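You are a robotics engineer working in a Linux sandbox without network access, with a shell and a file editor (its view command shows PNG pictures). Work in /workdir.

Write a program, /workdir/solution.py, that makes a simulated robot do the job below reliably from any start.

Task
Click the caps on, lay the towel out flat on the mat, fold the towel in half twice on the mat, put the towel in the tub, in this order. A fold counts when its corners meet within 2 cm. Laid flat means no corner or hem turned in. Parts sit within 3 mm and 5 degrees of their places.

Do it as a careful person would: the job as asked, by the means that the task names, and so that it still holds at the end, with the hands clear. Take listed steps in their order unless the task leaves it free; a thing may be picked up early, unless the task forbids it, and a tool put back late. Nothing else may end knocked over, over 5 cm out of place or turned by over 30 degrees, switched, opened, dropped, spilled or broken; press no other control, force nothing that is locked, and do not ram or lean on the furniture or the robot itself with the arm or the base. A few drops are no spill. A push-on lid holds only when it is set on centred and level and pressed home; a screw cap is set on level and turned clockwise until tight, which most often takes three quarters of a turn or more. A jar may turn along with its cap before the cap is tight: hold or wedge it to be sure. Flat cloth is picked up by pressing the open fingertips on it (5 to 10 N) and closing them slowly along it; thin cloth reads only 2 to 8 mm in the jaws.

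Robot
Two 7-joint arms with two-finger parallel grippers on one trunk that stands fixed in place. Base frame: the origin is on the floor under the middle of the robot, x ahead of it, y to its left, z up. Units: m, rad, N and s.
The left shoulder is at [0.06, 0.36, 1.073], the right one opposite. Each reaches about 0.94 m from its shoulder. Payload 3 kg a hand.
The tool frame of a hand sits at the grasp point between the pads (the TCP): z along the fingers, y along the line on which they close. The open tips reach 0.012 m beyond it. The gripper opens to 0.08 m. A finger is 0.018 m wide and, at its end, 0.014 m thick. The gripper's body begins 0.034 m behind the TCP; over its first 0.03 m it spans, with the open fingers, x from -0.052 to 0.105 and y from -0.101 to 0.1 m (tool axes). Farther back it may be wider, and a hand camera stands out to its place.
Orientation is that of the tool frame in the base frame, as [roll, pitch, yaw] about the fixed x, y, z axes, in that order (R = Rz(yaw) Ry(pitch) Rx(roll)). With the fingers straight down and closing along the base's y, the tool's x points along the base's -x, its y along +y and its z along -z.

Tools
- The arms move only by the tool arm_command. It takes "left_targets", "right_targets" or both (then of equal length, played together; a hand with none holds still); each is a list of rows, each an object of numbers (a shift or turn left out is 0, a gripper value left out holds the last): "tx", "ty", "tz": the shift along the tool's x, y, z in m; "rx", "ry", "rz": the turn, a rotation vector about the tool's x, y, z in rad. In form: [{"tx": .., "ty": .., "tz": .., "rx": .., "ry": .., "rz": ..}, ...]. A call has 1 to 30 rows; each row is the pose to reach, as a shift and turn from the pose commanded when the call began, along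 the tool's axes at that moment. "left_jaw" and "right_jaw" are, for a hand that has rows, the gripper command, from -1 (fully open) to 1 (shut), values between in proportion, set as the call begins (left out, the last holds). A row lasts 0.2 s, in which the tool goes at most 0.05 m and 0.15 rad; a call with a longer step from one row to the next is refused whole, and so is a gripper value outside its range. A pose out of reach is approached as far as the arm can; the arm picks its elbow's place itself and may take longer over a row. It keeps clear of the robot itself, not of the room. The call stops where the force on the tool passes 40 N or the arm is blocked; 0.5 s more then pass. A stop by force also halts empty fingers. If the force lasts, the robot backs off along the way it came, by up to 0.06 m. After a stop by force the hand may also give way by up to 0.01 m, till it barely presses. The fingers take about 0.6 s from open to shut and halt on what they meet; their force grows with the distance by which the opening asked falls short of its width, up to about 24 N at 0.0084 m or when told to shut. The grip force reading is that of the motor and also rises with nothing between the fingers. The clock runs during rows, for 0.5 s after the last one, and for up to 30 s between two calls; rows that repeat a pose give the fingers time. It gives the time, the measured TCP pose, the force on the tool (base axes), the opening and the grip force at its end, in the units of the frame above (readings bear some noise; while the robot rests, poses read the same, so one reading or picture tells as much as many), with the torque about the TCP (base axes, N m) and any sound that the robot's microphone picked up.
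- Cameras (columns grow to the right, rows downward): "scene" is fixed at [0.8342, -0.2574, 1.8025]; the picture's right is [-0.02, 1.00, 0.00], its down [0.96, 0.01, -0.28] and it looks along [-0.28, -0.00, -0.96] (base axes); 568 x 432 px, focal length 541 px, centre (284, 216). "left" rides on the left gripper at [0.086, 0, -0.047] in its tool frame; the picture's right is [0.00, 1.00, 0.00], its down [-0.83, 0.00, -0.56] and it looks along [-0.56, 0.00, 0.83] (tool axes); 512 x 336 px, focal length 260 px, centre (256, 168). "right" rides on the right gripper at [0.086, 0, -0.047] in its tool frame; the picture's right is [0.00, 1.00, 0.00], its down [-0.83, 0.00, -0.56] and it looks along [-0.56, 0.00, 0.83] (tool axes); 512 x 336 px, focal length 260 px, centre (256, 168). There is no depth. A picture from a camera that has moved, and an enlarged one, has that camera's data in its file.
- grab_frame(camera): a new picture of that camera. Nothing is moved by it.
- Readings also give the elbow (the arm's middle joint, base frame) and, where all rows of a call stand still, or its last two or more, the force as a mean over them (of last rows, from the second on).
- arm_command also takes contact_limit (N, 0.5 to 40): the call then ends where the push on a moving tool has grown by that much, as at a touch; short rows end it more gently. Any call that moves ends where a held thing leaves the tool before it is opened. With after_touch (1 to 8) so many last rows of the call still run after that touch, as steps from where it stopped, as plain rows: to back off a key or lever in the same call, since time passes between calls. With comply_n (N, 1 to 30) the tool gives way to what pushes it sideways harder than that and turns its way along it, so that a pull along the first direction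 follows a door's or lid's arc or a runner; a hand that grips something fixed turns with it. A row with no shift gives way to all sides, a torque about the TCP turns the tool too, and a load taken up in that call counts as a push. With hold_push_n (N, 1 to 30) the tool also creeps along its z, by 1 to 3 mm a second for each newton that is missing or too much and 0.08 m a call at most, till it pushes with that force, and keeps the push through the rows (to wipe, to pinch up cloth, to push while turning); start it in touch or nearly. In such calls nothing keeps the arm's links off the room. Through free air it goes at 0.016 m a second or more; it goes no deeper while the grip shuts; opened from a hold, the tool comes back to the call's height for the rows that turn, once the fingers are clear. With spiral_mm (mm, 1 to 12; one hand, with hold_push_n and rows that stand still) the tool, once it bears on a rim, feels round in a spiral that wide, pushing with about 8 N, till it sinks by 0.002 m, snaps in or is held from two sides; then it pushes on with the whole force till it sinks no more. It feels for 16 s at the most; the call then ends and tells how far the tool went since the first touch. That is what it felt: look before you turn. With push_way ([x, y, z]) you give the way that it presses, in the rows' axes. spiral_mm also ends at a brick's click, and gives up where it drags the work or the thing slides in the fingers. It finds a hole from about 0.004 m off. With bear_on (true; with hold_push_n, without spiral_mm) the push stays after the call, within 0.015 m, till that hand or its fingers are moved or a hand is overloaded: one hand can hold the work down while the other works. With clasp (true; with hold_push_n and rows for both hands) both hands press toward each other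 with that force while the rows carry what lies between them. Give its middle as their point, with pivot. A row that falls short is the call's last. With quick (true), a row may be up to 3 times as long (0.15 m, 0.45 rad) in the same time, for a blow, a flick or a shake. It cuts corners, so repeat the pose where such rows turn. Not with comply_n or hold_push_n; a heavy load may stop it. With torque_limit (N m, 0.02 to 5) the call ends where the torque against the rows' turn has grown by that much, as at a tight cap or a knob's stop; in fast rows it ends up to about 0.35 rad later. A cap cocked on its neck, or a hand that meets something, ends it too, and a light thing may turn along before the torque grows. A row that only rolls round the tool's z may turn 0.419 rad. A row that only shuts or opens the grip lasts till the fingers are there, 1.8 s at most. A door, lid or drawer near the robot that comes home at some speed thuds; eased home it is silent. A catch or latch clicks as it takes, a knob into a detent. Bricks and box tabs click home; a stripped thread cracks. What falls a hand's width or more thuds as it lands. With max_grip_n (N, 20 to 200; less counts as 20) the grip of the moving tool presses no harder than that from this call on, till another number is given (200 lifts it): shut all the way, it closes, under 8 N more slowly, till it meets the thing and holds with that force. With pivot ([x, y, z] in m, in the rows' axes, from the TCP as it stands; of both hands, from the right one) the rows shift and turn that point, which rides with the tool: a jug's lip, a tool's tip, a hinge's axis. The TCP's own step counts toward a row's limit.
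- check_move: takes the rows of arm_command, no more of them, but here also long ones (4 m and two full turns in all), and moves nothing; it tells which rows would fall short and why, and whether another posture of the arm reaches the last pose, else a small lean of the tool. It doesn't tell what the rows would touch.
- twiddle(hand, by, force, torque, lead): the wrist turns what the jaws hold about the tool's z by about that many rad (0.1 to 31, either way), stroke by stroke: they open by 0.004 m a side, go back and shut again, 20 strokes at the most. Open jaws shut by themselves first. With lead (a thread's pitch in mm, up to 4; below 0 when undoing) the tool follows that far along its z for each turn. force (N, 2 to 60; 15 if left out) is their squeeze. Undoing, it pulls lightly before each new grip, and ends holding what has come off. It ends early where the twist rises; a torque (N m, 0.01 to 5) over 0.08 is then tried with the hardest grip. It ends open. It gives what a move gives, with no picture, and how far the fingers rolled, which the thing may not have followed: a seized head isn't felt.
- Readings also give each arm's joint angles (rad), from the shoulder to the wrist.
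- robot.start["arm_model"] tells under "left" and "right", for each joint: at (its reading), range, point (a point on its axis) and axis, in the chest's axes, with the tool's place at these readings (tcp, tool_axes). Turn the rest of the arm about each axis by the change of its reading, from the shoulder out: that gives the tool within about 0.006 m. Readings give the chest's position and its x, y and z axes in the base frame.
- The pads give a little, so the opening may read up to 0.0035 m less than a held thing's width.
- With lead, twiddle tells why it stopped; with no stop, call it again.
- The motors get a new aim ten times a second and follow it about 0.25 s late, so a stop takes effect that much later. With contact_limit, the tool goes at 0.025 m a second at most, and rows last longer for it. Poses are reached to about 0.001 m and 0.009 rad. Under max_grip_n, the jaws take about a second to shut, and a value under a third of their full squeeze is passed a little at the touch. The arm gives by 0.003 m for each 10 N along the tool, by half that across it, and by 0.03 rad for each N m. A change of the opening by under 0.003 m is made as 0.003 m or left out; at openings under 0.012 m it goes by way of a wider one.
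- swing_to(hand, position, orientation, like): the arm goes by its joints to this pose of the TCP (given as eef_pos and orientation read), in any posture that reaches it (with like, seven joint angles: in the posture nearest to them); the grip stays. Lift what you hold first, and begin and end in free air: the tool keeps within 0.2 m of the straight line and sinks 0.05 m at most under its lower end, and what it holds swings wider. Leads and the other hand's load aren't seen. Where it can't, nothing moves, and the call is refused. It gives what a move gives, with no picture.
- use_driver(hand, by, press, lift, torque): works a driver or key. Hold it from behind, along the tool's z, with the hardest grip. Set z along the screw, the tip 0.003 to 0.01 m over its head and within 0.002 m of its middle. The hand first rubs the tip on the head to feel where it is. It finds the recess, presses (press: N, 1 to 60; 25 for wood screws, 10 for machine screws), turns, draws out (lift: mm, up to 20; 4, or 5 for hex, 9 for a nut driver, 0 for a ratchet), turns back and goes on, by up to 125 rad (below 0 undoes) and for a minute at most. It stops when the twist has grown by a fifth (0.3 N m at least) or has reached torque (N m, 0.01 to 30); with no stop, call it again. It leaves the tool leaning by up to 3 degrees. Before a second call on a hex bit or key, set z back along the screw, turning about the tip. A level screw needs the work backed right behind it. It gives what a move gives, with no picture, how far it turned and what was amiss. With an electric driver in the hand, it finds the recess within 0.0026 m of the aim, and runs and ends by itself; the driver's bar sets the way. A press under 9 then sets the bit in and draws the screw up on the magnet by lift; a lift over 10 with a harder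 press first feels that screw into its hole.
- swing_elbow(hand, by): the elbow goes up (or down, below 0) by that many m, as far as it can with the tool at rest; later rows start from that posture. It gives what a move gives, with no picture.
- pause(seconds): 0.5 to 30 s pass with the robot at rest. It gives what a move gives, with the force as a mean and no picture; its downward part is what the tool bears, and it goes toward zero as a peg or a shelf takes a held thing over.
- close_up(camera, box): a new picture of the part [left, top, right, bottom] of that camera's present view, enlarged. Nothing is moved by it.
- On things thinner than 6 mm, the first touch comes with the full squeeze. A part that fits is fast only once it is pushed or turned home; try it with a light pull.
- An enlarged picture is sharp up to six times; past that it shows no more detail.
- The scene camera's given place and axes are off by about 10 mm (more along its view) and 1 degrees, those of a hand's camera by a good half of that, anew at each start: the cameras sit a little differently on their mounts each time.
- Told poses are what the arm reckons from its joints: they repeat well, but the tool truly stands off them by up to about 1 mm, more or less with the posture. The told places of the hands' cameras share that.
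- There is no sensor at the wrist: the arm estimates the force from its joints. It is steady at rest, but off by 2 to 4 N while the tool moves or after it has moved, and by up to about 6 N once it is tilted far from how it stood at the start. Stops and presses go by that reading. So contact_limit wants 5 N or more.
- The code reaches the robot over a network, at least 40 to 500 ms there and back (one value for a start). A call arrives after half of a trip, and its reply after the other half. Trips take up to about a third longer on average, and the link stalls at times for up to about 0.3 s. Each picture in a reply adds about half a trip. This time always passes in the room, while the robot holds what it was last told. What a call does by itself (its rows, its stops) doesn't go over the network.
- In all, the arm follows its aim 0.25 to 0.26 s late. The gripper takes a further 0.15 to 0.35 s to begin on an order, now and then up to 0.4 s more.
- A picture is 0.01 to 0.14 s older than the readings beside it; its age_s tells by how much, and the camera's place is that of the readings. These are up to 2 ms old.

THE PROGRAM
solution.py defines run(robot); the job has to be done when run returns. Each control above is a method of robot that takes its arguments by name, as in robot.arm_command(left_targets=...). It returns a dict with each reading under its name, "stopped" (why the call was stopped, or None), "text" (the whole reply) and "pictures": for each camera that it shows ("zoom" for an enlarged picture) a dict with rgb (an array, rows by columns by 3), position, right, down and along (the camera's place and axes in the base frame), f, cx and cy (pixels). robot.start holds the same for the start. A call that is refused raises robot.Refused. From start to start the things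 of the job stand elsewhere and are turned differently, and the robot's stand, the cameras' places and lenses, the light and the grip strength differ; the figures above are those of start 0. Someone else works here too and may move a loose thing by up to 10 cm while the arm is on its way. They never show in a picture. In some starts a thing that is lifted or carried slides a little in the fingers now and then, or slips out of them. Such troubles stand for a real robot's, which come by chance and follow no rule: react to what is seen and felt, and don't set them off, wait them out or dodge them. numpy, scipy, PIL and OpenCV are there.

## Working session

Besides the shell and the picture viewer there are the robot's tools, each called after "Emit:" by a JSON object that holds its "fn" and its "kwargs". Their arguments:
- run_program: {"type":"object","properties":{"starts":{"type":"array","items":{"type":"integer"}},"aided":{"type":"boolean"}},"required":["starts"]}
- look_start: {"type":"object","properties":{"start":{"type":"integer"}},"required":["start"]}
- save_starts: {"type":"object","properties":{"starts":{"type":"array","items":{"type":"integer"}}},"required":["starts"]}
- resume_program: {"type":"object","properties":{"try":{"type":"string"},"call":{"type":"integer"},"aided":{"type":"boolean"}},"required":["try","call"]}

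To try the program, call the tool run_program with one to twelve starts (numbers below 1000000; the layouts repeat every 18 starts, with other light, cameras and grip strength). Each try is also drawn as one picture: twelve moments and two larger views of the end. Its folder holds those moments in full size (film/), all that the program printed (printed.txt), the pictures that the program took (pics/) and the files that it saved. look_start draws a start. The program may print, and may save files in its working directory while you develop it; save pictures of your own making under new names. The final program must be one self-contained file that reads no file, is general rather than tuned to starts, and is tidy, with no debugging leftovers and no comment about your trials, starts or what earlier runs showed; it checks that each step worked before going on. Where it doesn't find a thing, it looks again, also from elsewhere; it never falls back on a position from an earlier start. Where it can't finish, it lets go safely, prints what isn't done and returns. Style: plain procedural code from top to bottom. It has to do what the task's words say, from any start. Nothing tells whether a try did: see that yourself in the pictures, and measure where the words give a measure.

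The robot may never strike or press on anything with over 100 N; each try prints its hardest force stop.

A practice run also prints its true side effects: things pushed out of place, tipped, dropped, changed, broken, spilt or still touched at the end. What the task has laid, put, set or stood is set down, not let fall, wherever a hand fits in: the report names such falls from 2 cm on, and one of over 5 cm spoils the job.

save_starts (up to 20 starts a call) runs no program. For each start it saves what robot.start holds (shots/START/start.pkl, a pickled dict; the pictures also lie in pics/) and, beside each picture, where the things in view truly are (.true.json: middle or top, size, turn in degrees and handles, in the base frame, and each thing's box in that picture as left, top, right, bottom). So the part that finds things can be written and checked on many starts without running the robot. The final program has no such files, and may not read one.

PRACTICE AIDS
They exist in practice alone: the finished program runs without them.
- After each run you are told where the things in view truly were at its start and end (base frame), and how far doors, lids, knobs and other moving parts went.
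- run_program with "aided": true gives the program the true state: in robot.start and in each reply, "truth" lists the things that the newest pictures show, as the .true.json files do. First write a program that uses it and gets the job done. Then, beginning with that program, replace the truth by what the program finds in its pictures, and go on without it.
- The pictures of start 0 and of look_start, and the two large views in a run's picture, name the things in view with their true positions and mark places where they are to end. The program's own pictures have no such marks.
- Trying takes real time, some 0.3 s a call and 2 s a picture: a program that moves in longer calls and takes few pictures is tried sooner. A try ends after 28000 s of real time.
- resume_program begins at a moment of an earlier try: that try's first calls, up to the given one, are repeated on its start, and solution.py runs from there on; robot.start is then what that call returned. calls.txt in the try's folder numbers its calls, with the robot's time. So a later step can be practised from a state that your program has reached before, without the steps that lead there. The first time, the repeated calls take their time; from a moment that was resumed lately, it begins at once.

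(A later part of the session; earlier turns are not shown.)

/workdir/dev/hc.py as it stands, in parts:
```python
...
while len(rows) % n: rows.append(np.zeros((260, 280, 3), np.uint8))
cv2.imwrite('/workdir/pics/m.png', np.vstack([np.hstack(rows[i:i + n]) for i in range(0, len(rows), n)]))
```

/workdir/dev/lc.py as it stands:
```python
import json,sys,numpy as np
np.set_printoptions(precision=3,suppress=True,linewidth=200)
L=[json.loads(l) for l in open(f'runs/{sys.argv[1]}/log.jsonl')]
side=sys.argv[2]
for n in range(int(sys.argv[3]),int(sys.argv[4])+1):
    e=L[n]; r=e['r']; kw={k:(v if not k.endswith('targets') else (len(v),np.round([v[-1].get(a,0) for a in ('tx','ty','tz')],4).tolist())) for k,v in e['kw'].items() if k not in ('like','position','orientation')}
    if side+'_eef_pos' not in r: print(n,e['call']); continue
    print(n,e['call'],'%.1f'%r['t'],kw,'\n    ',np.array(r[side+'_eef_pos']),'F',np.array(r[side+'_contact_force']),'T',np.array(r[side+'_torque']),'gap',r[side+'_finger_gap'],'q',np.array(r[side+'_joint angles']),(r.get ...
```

```bash
cd /workdir && for r in runs/08[04678]_*; do if grep -q -E "TUB MAX" $r/notes.txt 2>/dev/null; then echo "$r $(grep -E 'FOLD2 MAX' $r/notes.txt | tail -1 | cut -d' ' -f4-) | $(grep -E 'scooped [lr]' $r/notes.txt | tail -2 | sed 's/.*gap//' | tr '\n' ' ')| $(grep -E 'hung MAX' $r/notes.txt | tail -1| cut -d' ' -f5-) | $(grep 'TUB MAX' $r/notes.txt | cut -d' ' -f4-)"; fi; done | cut -c6-
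```

```text
080_start1 MAX12 -150,-33,6 -153,-34,4 -152,-29,3 -151,-22,2 | 5.6  4.1  | -149,232,65 -160,251,56 -163,271,56 -165,272,62 | MAX28 -151,251,12 -158,247,5 -164,254,5 -168,273,6
080_start10 MAX19 -145,-24,20 -151,-31,3 -149,-31,2 -152,-19,2 | 4.7  5.8  | -162,230,71 -162,253,59 -170,258,56 -168,259,64 | MAX20 -157,248,17 -155,249,6 -161,253,5 -160,264,5
080_start17 MAX10 -147,-31,11 -149,-35,3 -148,-30,2 -150,-26,2 | 11.5  5.0  | -176,250,74 -113,268,23 -110,282,23 -166,265,59 | MAX66 -166,259,10 -100,269,5 -111,277,5 -161,250,7
080_start2 MAX21 -146,-26,22 -153,-31,19 -150,-29,5 -150,-20,2 | 6.8  4.6  | -148,255,70 -157,259,57 -162,277,56 -161,286,61 | MAX20 -157,264,25 -162,256,21 -163,257,9 -162,265,5
080_start4 MAX17 -101,-33,13 -103,-34,3 -100,-31,2 -100,-19,2 | 4.7  4.3  | -149,241,62 -150,268,58 -155,270,56 -156,272,60 | MAX22 -153,244,14 -153,245,5 -157,249,5 -157,264,5
080_start5 MAX12 -147,-33,6 -155,-34,4 -148,-30,3 -145,-27,2 | 5.3  3.4  | -163,261,79 -157,272,58 -158,274,57 -155,275,60 | MAX19 -166,263,5 -156,248,5 -158,255,5 -156,267,5
086_start11 MAX14 -145,-32,8 -149,-35,6 -152,-31,6 -151,-21,4 | 7.4  7.0  | -160,250,75 -160,256,54 -170,268,53 -164,270,57 | MAX18 -166,259,12 -160,242,8 -168,248,8 -165,259,6
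```

```bash
cd /workdir && for r in runs/067_*; do if grep -q -E "FOLD2" $r/notes.txt 2>/dev/null; then echo "== $r"; sed -n '/FOLD2/,$p' $r/notes.txt | grep -E "FOLD2 MAX|\] (A|D|over|in|TUB MAX|hung|laid|scooped|pinch|ridge|regrip|took|crease)" | cut -c1-100 | head -7; fi; done | head -70; sed -n '/^def put_in_tub/,/^def lies_in\|^def see_in/p' dev/d_fold_v6.py; ls runs/089_start118/film runs/089_start118/*.jpg
```

```text
== runs/067_start0
[177 307s] FOLD2 MAX14 -149,-29,8 -152,-33,3 -152,-29,2 -152,-19,2
[178 307s] regrip [-0.142  0.111] [-0.017  0.109]
[207 366s] pinch R [-2. -2.] 0 lean0.0 l z5.4 F6.0 gap2.4 
[221 396s] pinch X [-3.  2.] 0 lean0.0 r z3.0 F3.1 gap2.0 
[246 441s] pinch X [-6.  7.] 0 lean0.0 r z3.6 F1.8 gap2.4 
[266 485s] pinch X [12.  6.] 0 lean0.0 l z1.7 F-0.4 gap2.7 
[281 519s] pinch X [0. 0.] 0 lean0.0 r z1.6 F1.1 gap3.1 
== runs/067_start14
[193 380s] FOLD2 MAX30 -151,-17,5 -151,-19,2 -134,-42,3 -137,-31,2
[194 380s] regrip [-0.142  0.113] [-0.017  0.117]
[202 407s] hung MAX44 -170,249,80 -165,254,73 -154,250,39 -155,254,43
[203 410s] laid MAX24 -172,250,7 -168,250,6 -163,249,5 -165,273,5
[212 429s] TUB MAX24 -174,251,7 -169,250,6 -165,249,5 -166,273,5
[226 458s] pinch R [-0. -2.] 0 lean0.0 l z8.8 F6.1 gap3.4 
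[241 495s] pinch X [ 9. 13.] 0 lean0.4 r z6.6 F2.8 gap3.3 
== runs/067_start4
[208 403s] FOLD2 MAX112 -76,-30,10 18,-69,2 -36,-19,2 -85,-26,13
[222 431s] pinch R [-2. -1.] 0 lean0.4 l z5.5 F6.6 gap2.2 
[243 473s] pinch X [0. 7.] 0 lean0.0 r z1.7 F0.5 gap9.4 
[264 519s] pinch R [-5.  0.] 0 lean0.8 l z5.7 F7.8 gap2.3 
== runs/067_start7
[295 578s] FOLD2 MAX38 -161,-17,6 -163,-16,2 -137,-45,2 -144,-27,4
[296 578s] regrip [-0.137  0.114] [-0.022  0.107]
[304 605s] hung MAX107 -175,254,79 -124,218,38 -92,210,26 -149,265,46
[305 608s] laid MAX86 -176,255,5 -129,229,17 -98,229,31 -123,277,15
[317 630s] TUB MAX84 -175,256,5 -129,229,13 -99,229,29 -124,276,15
def put_in_tub(outline):
    """Take the folded towel by its last crease, which still stands up, and lay it into the tub; tells whether the hands did so."""
    near, far = named(frame_of(outline))["left"]
    ahead = unit(far - near)
    see_tub()
    ways, tucks = roomiest(tub_ways(near + inset * ahead - 0.005 * left_of(ahead), far - inset * ahead - 0.005 * left_of(ahead))
                           for inset in (0.014, 0.01))
    say('regrip', *[way[0, :2] - W.mat for way in ways.values()])
    go_above({side: SimpleNamespace(pose=way[0], gap=0.044) for side, way in ways.items()}, tucks, 0.045)
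    move({side: way[0] for side, way in ways.items()}, step=0.01)
    set_jaws(SIDES, 0.0, max_grip_n=20); show('fin', 'left'); show('fin', 'right'); meet('fin')
    if not all(map(holds_cloth, SIDES)):
        let_go(*SIDES)
        return False
    if not lay_doubled(ways):
        return False
    W.towel = W.things["tub"][0]
    if W.tip:
        ends, onward = {side: way[-1] for side, way in ways.items()}, left_of(toward(W.things["tub"][1]))
        move({side: raised(end, 0.035) for side, end in ends.items()}, step=0.02)
        move({side: end + pose_at(-0.024 * onward, 0.035) for side, end in ends.items()}, gaps=dict.fromkeys(SIDES, 0.0), rest=3)
        move({side: end + [pose_at(-0.024 * onward, 0.002), pose_at(0.008 * onward, 0.002)] for side, end in ends.items()}, step=0.015)
    draw_back(0.07)
    return True


def see_in_tub():
runs/089_start118/s01_one.jpg
runs/089_start118/s02_two.jpg
runs/089_start118/s03_two.jpg
runs/089_start118/s04_flat.jpg
runs/089_start118/s05_flat.jpg
runs/089_start118/s06_flat.jpg
runs/089_start118/s07_strip.jpg
runs/089_start118/s08_hem.jpg
runs/089_start118/s09_hem.jpg
runs/089_start118/s10_packet.jpg
runs/089_start118/s11_tub.jpg

runs/089_start118/film:
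00_0s.png
01_30s.png
02_56s.png
03_80s.png
04_105s.png
05_135s.png
06_159s.png
07_202s.png
08_255s.png
09_317s.png
10_393s.png
11_487s.png
```

```bash
cd /workdir && for r in runs/06[89]_* runs/07[0-9]_*; do echo "== $r"; grep -E "FOLD2 MAX|\] (hung|laid|scooped|free|TUB MAX)" $r/notes.txt 2>/dev/null | cut -c1-100 | tail -9; done | tail -60; cat dev/x11.py | tail -14; grep -A1 TUB_WAY dev/d_fold_v7.py | head -3
```

```text
== runs/068_start0
[6 207s] hung MAX297 -31,-174,44 -29,-173,34 -23,123,31 -24,118,29
== runs/069_start0
[6 206s] hung MAX296 -21,-168,32 -18,-170,29 -20,126,31 -22,124,30
== runs/070_start0
[6 206s] hung MAX298 -23,-171,43 -16,-169,28 -14,127,32 -16,120,31
== runs/071_start0
[6 206s] hung MAX305 -4,-158,31 -3,-175,45 -33,118,32 -43,128,46
== runs/072_start0
[6 206s] hung MAX301 -7,-158,30 0,-169,30 -40,123,32 -41,129,45
== runs/073_start0
[6 207s] hung MAX295 -10,-166,30 -4,-169,29 -29,125,31 -30,124,30
== runs/074_start0
[6 207s] hung MAX296 -15,-168,33 -12,-170,30 -12,126,31 -13,124,30
== runs/075_start0
[6 206s] hung MAX301 -6,-160,17 -8,-173,43 -19,121,31 -16,128,31
== runs/076_start0
[59 289s] hung MAX24 -142,-135,28 -149,-129,22 -138,-112,20 -140,-112,30
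[60 292s] laid MAX13 -150,-29,8 -155,-33,2 -146,-29,2 -148,-21,2
[77 316s] FOLD2 MAX13 -150,-29,6 -155,-33,2 -146,-29,2 -148,-21,2
[89 339s] scooped l z5.7 F3.7 gap5.4 
[89 339s] scooped r z5.5 F3.0 gap8.5 
[89 339s] scooped MAX12 -150,-27,7 -153,-32,2 -146,-29,2 -148,-21,2
[91 343s] hung MAX22 -163,171,64 -168,185,59 -163,191,57 -165,193,65
[92 346s] laid MAX119 -145,363,22 -169,304,14 -164,246,9 -168,258,6
[101 362s] TUB MAX121 -145,365,23 -169,304,12 -164,246,9 -168,258,5
== runs/077_start0
[10 338s] scooped MAX12 -152,-27,6 -155,-31,2 -147,-29,2 -148,-21,2
[11 342s] hung MAX19 -166,249,62 -167,259,56 -164,266,54 -167,268,64
[13 347s] laid 1 0.02 MAX19 -157,245,8 -159,245,5 -158,250,5 -161,264,5
[16 354s] laid 2 0.02 MAX18 -159,249,9 -159,248,5 -166,256,6 -165,265,5
[19 360s] laid 3 0.02 MAX27 -161,251,7 -163,253,5 -166,260,5 -169,277,5
[22 369s] laid 0 0.01 MAX25 -155,245,8 -159,247,5 -165,255,5 -165,268,5
[25 375s] laid 0 0.02 MAX25 -155,245,8 -157,247,5 -167,255,5 -166,268,5
[27 379s] free MAX25 -155,246,10 -157,247,5 -167,256,5 -166,269,5
[32 384s] TUB MAX25 -155,246,10 -157,247,5 -167,256,5 -166,269,5
== runs/078_start0
[10 338s] scooped l z6.8 F7.6 gap6.8 
[10 338s] scooped r z5.8 F6.4 gap10.5 
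[10 338s] scooped MAX13 -158,-21,6 -157,-31,3 -148,-27,3 -149,-20,2
[11 342s] hung MAX21 -163,255,72 -162,259,54 -159,267,55 -157,268,57
[13 347s] laid 2 0.02 MAX22 -155,276,8 -154,270,5 -152,279,5 -152,292,5
[16 353s] laid 1 0.02 MAX16 -165,260,10 -156,247,8 -157,250,6 -150,256,5
[19 360s] laid 3 0.02 MAX18 -159,286,5 -151,285,5 -152,294,6 -147,300,5
[22 366s] laid 2 0.04 MAX20 -162,264,5 -155,271,6 -156,277,6 -154,283,5
[24 374s] free MAX23 -160,260,5 -156,271,7 -157,277,6 -154,283,5
== runs/079_start0
[10 338s] scooped l z5.8 F6.3 gap9.2 
[10 338s] scooped r z5.5 F6.8 gap9.5 
[10 338s] scooped MAX13 -156,-22,7 -154,-32,2 -146,-29,2 -148,-21,2
[11 342s] hung MAX19 -168,259,72 -165,260,57 -161,270,57 -162,271,61
[13 347s] laid 2 0.02 MAX21 -170,279,6 -166,275,5 -163,285,5 -161,296,5
[16 353s] laid 1 0.02 MAX20 -168,261,10 -154,246,7 -158,250,6 -152,259,5
[19 360s] laid 3 0.02 MAX18 -153,283,5 -150,292,6 -153,294,6 -146,300,5
[22 366s] laid 2 0.04 MAX19 -159,270,9 -151,268,5 -159,278,6 -156,287,5
[24 369s] free MAX19 -160,273,10 -150,267,5 -159,277,6 -156,286,5
RIM = ((-0.135, 0.19), (-0.13, 0.15), (-0.07, 0.105), (-0.02, 0.055), (0.02, 0.025), (0.055, 0.014))
DIRECT = ((-0.07, 0.2), (-0.07, 0.135), (-0.025, 0.10), (0.015, 0.055), (0.04, 0.02), (0.055, 0.014))
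def job():
    W.pull = 0.035; W.depth = 0.002; W.tubway = RIM; W.rise = 0.001; W.tilt = 0.1; W.gaps = (0.034, 0.024, 0.014); W.deep = 0.024; W.peeks = True
    look('right'); C = true_corners()[:, :2]
    ends = named(C[np.argsort([heading(c - C.mean(0)) for c in C])])
    if first_fold(ends) and second_fold():
        outline = packet('FOLD2'); keep()
        if put_in_tub(outline): packet('TUB', 'left')
def run(robot):
    resume_begin(robot, '067_start0')
    guarded(job)
```

```bash
cd /workdir && for s in 111 115; do echo "== $s"; grep -E "SEEN|unroll|turnout|swept|did |NO STROKE|true" runs/089_start$s/notes.txt | cut -c1-130 | tail -32; ls runs/089_start$s/s*.jpg | sed 's/.*\///' | tr '\n' ' '; done
```

```text
== 111
[101 187s] SEEN 0.271 [143. 135. 173. 185.] [13. 18. 31. 14.] bow 22.9 off 404
[113 218s] did one
[121 232s] SEEN 0.378 [178.  82. 250. 388.] [36. 15. 31.  7.] bow 32.8 off 395
[133 271s] did one
[148 303s] did aslant
[167 349s] did hem
[176 365s] SEEN 0.906 [263. 295. 266. 285.] [ 2.  2.  1. 18.] bow 24.0 off 171
[200 409s] SEEN 0.950 [273. 298. 274. 289.] [ 5.  2.  5. 15.] bow 9.8 off 179
[227 463s] SEEN 0.988 [295. 293. 286. 288.] [32.  1.  8.  2.] bow 23.6 off 203
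[227 463s] turnout 0.03171
[233 476s] swept l z2.5 F2.9 gap79.2 
[242 490s] SEEN 0.994 [295. 291. 290. 290.] [34.  1.  5.  1.] bow 25.4 off 223
[279 578s] did hem
[291 599s] SEEN 0.918 [296. 282. 263. 273.] [16.  1.  3.  2.] bow 11.3 off 156
[319 650s] SEEN 0.932 [297. 281. 255. 290.] [5. 0. 1. 1.] bow 12.6 off 159
[343 704s] SEEN 0.998 [297. 290. 290. 285.] [16.  1.  2.  2.] bow 11.6 off 173
[343 704s] turnout 0.01613
[349 717s] swept l z3.0 F2.5 gap79.7 
[358 731s] SEEN 1.011 [296. 290. 295. 286.] [14.  1.  1.  2.] bow 9.8 off 190
[386 783s] SEEN 1.015 [294. 291. 294. 290.] [13.  0.  4.  2.] bow 9.2 off 189
[410 837s] SEEN 1.003 [290. 297. 287. 291.] [16.  1.  3.  2.] bow 11.6 off 182
[435 895s] did hem
s01_one.jpg s02_one.jpg s03_two.jpg s04_two.jpg s05_flat.jpg s06_flat.jpg s07_turnout.jpg s08_two.jpg s09_flat.jpg s10_flat.jpg s11_turnout.jpg s12_flat.jpg s13_flat.jpg s14_flat.jpg s15_two.jpg == 115
[99 187s] SEEN 0.269 [131. 126. 176. 204.] [22.  8. 21. 24.] bow 23.0 off 473
[111 216s] did one
[119 231s] SEEN 0.402 [345. 302. 184. 127.] [87. 15.  6. 30.] bow 64.8 off 393
[131 266s] did one
[150 311s] did tips
[160 332s] did bared
[181 378s] did hem
[190 393s] SEEN 0.688 [274. 242. 228. 278.] [ 1. 38.  6. 26.] bow 47.5 off 157
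[215 446s] did hem
[224 462s] SEEN 0.735 [227. 277. 236. 279.] [12. 34.  1. 24.] bow 32.5 off 154
[249 515s] did hem
[258 531s] SEEN 0.819 [254. 275. 262. 270.] [ 1. 15.  2. 18.] bow 18.8 off 164
[282 582s] SEEN 0.887 [278. 273. 280. 269.] [19. 10.  2. 12.] bow 15.7 off 201
[306 632s] SEEN 0.897 [267. 293. 274. 272.] [1. 2. 1. 5.] bow 13.7 off 242
[331 687s] did hem
[340 703s] SEEN 0.912 [291. 290. 256. 282.] [ 1. 12.  1. 17.] bow 13.6 off 168
[367 757s] SEEN 0.967 [288. 288. 280. 291.] [ 1.  0.  2. 16.] bow 10.8 off 183
[391 806s] SEEN 1.002 [300. 287. 293. 287.] [ 0.  3.  1. 20.] bow 13.6 off 181
[391 806s] turnout 0.01954
[396 816s] swept r z3.0 F4.7 gap79.1 
[404 828s] SEEN 1.011 [293. 292. 290. 294.] [ 1.  4.  1. 15.] bow 10.0 off 180
[428 872s] SEEN 1.011 [293. 291. 292. 293.] [ 3.  3.  0. 14.] bow 10.3 off 180
s01_one.jpg s02_one.jpg s03_two.jpg s04_apex.jpg s05_two.jpg s06_two.jpg s07_two.jpg s08_flat.jpg s09_flat.jpg s10_two.jpg s11_flat.jpg s12_flat.jpg s13_turnout.jpg s14_flat.jpg s15_flat.jpg 
```

```bash
cd /workdir && cat > dev/cm.py <<'E'
import sys,cv2,numpy as np
# cm.py cols files... : crop of the mat from the top views
cols=int(sys.argv[1]); T=[]
for f in sys.argv[2:]:
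    im=cv2.imread(f)[40:480,340:780]
    im=cv2.resize(im,(400,400),interpolation=cv2.INTER_AREA); cv2.putText(im,f.split('start')[1][:-4],(3,14),0,0.45,(0,255,255),1); T.append(im)
while len(T)%cols: T.append(np.zeros_like(T[0]))
cv2.imwrite('pics/m.png',np.vstack([np.hstack(T[i:i+cols]) for i in range(0,len(T),cols)]))
E
R=runs/089_start; python3 dev/cm.py 4 ${R}111/s0[567]*.jpg ${R}111/s09*.jpg ${R}111/s1[0124]*.jpg ${R}115/s0[679]*.jpg ${R}115/s1[01235]*.jpg
```

```text
(no output)
```

View /workdir/pics/m.png

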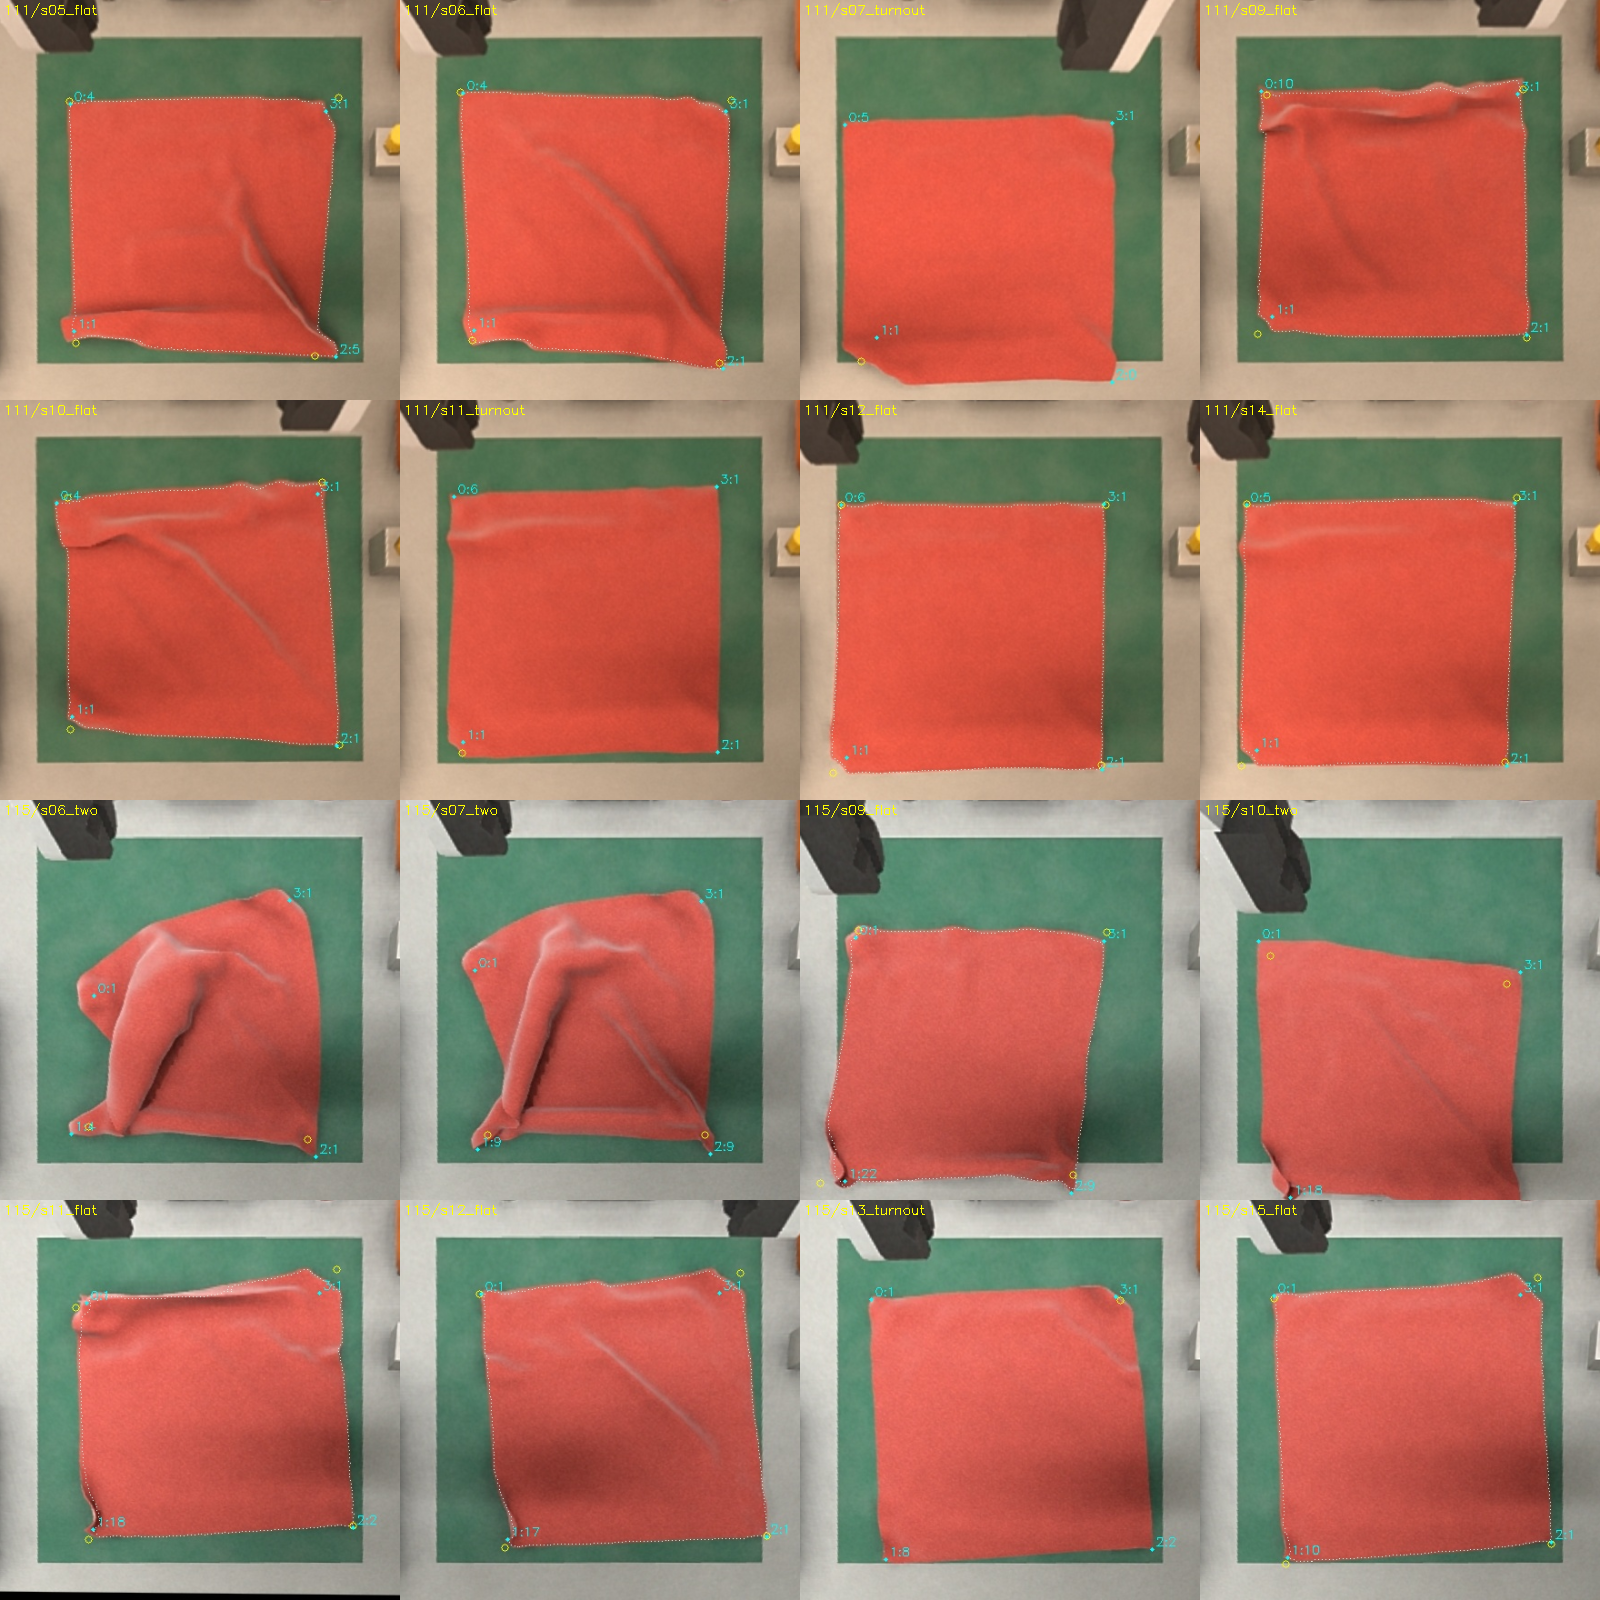

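```bash
cd /workdir && for s in 112 114; do echo "== $s"; sed -n '/did hem/,/FLAT/p' runs/089_start$s/notes.txt | grep -E "SEEN|stroke|ODD|did " | cut -c1-150 | head -26; done; python3 dev/cm.py 4 runs/089_start112/s0[4-9]_flat.jpg runs/089_start112/s10_flat.jpg runs/089_start114/s0[4589]_flat.jpg
```

```text
== 112
[144 250s] did hem
[156 264s] SEEN 0.909 [258. 294. 279. 273.] [1. 2. 1. 0.] bow 23.9 off 153
[164 280s] ODD row 1 (right hand): the force on the tool passed its limit at 40 
[166 286s] stroke l y-1.6 l0.4 g0 s40 F[-2.  0.  0.] r y0.8 l0.0 g16 s7 F[-3.  2. -0.]
[170 290s] ODD row 2 (right hand): the force on the tool passed its limit at 40 
[181 309s] SEEN 0.954 [269. 296. 290. 274.] [1. 2. 9. 2.] bow 13.3 off 156
[190 324s] ODD row 6 (right hand): the force on the tool passed its limit at 40 
[190 325s] stroke l y-0.8 l0.0 g16 s7 F[ 2.  2. -0.] r y-0.8 l0.0 g16 s34 F[-2.  2. -1.]
[208 347s] SEEN 0.959 [269. 296. 290. 276.] [0. 2. 9. 1.] bow 14.6 off 155
[224 365s] SEEN 0.961 [273. 295. 290. 276.] [0. 2. 6. 2.] bow 12.8 off 155
[231 379s] ODD row 2 (right hand): the force on the tool passed its limit at 40 
[233 384s] stroke l y-1.6 l0.4 g0 s0 F[-1.  1. -2.] r y0.8 l0.0 g16 s13 F[-2.  3. -2.]
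[251 408s] SEEN 0.968 [276. 293. 290. 277.] [1. 2. 8. 1.] bow 11.3 off 156
[260 423s] ODD row 4 (right hand): the force on the tool passed its limit at 40 
[260 425s] stroke l y-0.8 l0.2 g16 s6 F[ 1.  1. -0.] r y-0.8 l0.0 g16 s18 F[-4.  2.  3.]
[278 447s] SEEN 0.971 [277. 295. 291. 276.] [ 0.  2. 10.  0.] bow 12.8 off 156
[287 463s] ODD row 7 (right hand): the force on the tool passed its limit at 40 
[287 465s] stroke l y-1.6 l0.4 g0 s32 F[-1.  3. -1.] r y0.8 l0.0 g16 s19 F[-3.  2. 15.]
[292 470s] ODD row 1 (right hand): the force on the tool passed its limit at 40 
[306 489s] SEEN 0.975 [281. 294. 289. 279.] [0. 1. 6. 0.] bow 6.1 off 161
== 114
[171 289s] did hem
[183 304s] SEEN 0.937 [272. 293. 275. 286.] [2. 1. 3. 1.] bow 12.2 off 159
[190 317s] ODD row 2 (right hand): the force on the tool passed its limit at 40 
[191 319s] ODD row 1 (right hand): the force on the tool passed its limit at 40 
[193 324s] stroke l y-1.6 l0.4 g0 s29 F[-1.  1.  0.] r y0.8 l0.0 g16 s7 F[-0. -2.  2.]
[208 348s] SEEN 0.955 [277. 294. 274. 288.] [1. 3. 3. 1.] bow 12.9 off 163
[217 364s] ODD row 4 (right hand): the force on the tool passed its limit at 40 
[217 365s] stroke l y-0.8 l0.0 g16 s7 F[-1. -0.  1.] r y-1.0 l0.4 g16 s27 F[-1. -1.  6.]
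[232 386s] SEEN 0.968 [279. 293. 281. 286.] [1. 1. 3. 0.] bow 11.1 off 159
[240 400s] ODD row 1 (right hand): the force on the tool passed its limit at 40 
[242 403s] stroke l y-1.6 l0.4 g0 s11 F[ 2. -0.  2.] r y0.8 l0.0 g16 s6 F[2. 1. 4.]
[246 407s] ODD row 2 (right hand): the force on the tool passed its limit at 40 
[257 426s] SEEN 0.992 [285. 294. 288. 287.] [1. 2. 1. 1.] bow 11.6 off 163
[266 442s] ODD row 4 (right hand): the force on the tool passed its limit at 40 
[266 444s] stroke l y-0.8 l0.1 g16 s4 F[0. 0. 1.] r y-1.0 l0.1 g16 s13 F[-1. -0.  5.]
[281 464s] SEEN 1.002 [286. 296. 289. 291.] [1. 1. 2. 1.] bow 12.5 off 162
[290 479s] ODD row 2 (right hand): the force on the tool passed its limit at 40 
[290 480s] stroke l y-1.6 l0.4 g0 s5 F[-4.  7. 11.] r y0.8 l0.0 g16 s1 F[-1.  0. -0.]
[305 503s] SEEN 1.002 [287. 295. 286. 293.] [0. 2. 2. 1.] bow 12.1 off 164
[328 548s] did hem
[337 561s] SEEN 0.951 [270. 295. 290. 280.] [4. 0. 1. 1.] bow 8.2 off 163
[344 573s] ODD row 2 (right hand): the force on the tool passed its limit at 40 
[346 579s] stroke l y1.2 l0.6 g0 s25 F[-2. -0.  4.] r y0.8 l0.0 g16 s7 F[-2. -2.  3.]
[361 604s] SEEN 0.994 [285. 295. 292. 288.] [3. 2. 1. 1.] bow 12.5 off 162
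[370 619s] ODD row 6 (right hand): the force on the tool passed its limit at 40 
[370 621s] stroke l y-0.8 l0.0 g16 s7 F[-0.  1.  0.] r y-1.0 l0.2 g16 s21 F[-1. -1.  3.]
```

```bash
cd /workdir && cat > dev/fs.py <<'E'
import json,glob,numpy as np
np.set_printoptions(precision=2,suppress=True,linewidth=200)
rows=[]
for f in sorted(glob.glob('runs/08[679]_*/log.jsonl')):
    L=[json.loads(l) for l in open(f)]
    last={}
    for e in L:
        r=e['r']
        if e['call']=='arm_command' and 'contact_limit' not in e['kw'] and 'hold_push_n' not in e['kw']:
            for side in ('left','right'):
                T=e['kw'].get(side+'_targets')
                if T and side+'_eef_pos' in last and last[side+'_eef_pos'][2]<0.761:
                    d=np.array([T[-1].get(a,0) for a in ('tx','ty','tz')])
                    kind='jaw' if side+'_jaw' in e['kw'] and not d.any() else 'slide' if abs(r[side+'_eef_pos'][2]-last[side+'_eef_pos'][2])<0.004 and len(T)>=2 and np.linalg.norm(d)>0.004 and abs(d[2])<0.6*np.linalg.norm(d) else 'other'
                    st=bool(r.get('stopped')) and side in r['stopped'] and 'force' in r['stopped']
                    q=last[side+'_joint angles']
                    rows.append((side,kind,st,q[5],q[3],q[1],last[side+'_contact_force'][2],last[side+'_eef_pos'][2]))
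        last.update(r)
import collections
for side in ('left','right'):
  for kind in ('slide','jaw','other'):
    R=np.array([r[2:] for r in rows if r[0]==side and r[1]==kind],float)
    print(side,kind,len(R),int(R[:,0].sum()))
    for name,col,edges in (('q6',1,[-1,0.1,0.2,0.3,0.45,0.7,1.0,3]),('F',4,[-99,0,3,6,9,12,16,99])):
        print('   ',name,' '.join('%g:%d/%d'%(a,R[(R[:,col]>=a)&(R[:,col]<b),0].sum(),((R[:,col]>=a)&(R[:,col]<b)).sum()) for a,b in zip(edges,edges[1:])))
E
python3 dev/fs.py; python3 dev/lc.py 089_start114 right 187 193 | cut -c1-200
```

```text
left slide 149 5
    q6 -1:0/10 0.1:0/12 0.2:1/14 0.3:1/12 0.45:3/57 0.7:0/40 1:0/4
    F -99:0/9 0:2/64 3:2/62 6:1/13 9:0/1 12:0/0 16:0/0
left jaw 286 0
    q6 -1:0/13 0.1:0/15 0.2:0/17 0.3:0/22 0.45:0/91 0.7:0/116 1:0/12
    F -99:0/18 0:0/80 3:0/109 6:0/66 9:0/11 12:0/1 16:0/1
left other 497 0
    q6 -1:0/10 0.1:0/10 0.2:0/12 0.3:0/43 0.45:0/176 0.7:0/211 1:0/35
    F -99:0/118 0:0/258 3:0/81 6:0/37 9:0/0 12:0/1 16:0/2
right slide 136 25
    q6 -1:9/28 0.1:5/9 0.2:1/4 0.3:10/22 0.45:0/15 0.7:0/46 1:0/12
    F -99:6/13 0:8/53 3:5/60 6:2/5 9:0/0 12:3/3 16:1/2
right jaw 379 22
    q6 -1:15/103 0.1:4/52 0.2:3/29 0.3:0/65 0.45:0/37 0.7:0/79 1:0/14
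    F -99:3/31 0:8/150 3:3/118 6:3/43 9:2/20 12:1/7 16:2/10
right other 581 16
    q6 -1:12/157 0.1:4/85 0.2:0/48 0.3:0/140 0.45:0/77 0.7:0/64 1:0/10
    F -99:8/138 0:5/286 3:0/93 6:0/50 9:2/9 12:1/2 16:0/3
187 swing_to 314.1 {'hand': 'right'} 
     [ 0.354 -0.51   0.85 ] F [-0.3 -1.8  0. ] T [0.51 0.17 0.03] gap 0.0801 q [-0.45  -0.12  -0.024  2.948 -0.021  0.311 -1.227] 
188 arm_command 315.4 {'right_targets': (2, [-0.0002, 0.0001, 0.0608]), 'right_jaw': 0.6} 
     [ 0.353 -0.51   0.789] F [ 0.3 -0.8  0.7] T [0.34 0.17 0.05] gap 0.0504 q [-0.459  0.152  0.     2.908  0.061  0.087 -1.29 ] 
189 arm_command 316.9 {'left_targets': (4, [0.011, 0.0002, 0.028]), 'right_targets': (4, [-0.0, -0.0006, 0.0288])} 
     [ 0.354 -0.51   0.76 ] F [-0.3 -0.7  1.3] T [ 0.34  0.04 -0.06] gap 0.0162 q [-0.457  0.284 -0.002  2.878  0.051 -0.019 -1.288] 
190 arm_command 318.9 {'left_targets': (2, [0.003, 0.0008, 0.0063]), 'right_targets': (2, [0.0003, -0.0002, 0.0075])} 
     [ 0.355 -0.51   0.755] F [-1.8  2.1 29.4] T [0.52 0.85 0.15] gap 0.0162 q [-0.457  0.312  0.002  2.868  0.054 -0.038 -1.281] stopped in row 2 (right hand): the force on the to
191 arm_command 320.3 {'max_grip_n': 20, 'right_targets': (2, [0.0, 0.0, 0.0]), 'right_jaw': 0.0} 
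     [ 0.355 -0.51   0.757] F [-0.3 -0.9  0.6] T [0.34 0.15 0.07] gap 0.0402 q [-0.456  0.304 -0.002  2.869  0.054 -0.033 -1.279] stopped in row 1 (right hand): the force on the to
192 arm_command 321.8 {'max_grip_n': 20, 'right_targets': (2, [0.0, 0.0, 0.0]), 'right_jaw': 0.0} 
     [ 0.354 -0.51   0.755] F [ 0.7 -2.   2.8] T [ 0.17  0.01 -0.04] gap 0.0402 q [-0.456  0.309  0.     2.869  0.054 -0.037 -1.279] 
193 arm_command 324.1 {'left_targets': (8, [0.0189, 0.0213, -0.008]), 'right_targets': (8, [-0.007, 0.0, -0.0])} 
     [ 0.359 -0.506  0.755] F [-0.5 -2.2  2.2] T [ 0.28  0.1  -0.07] gap 0.0402 q [-0.433  0.309 -0.003  2.864  0.059 -0.031 -1.265] 
```

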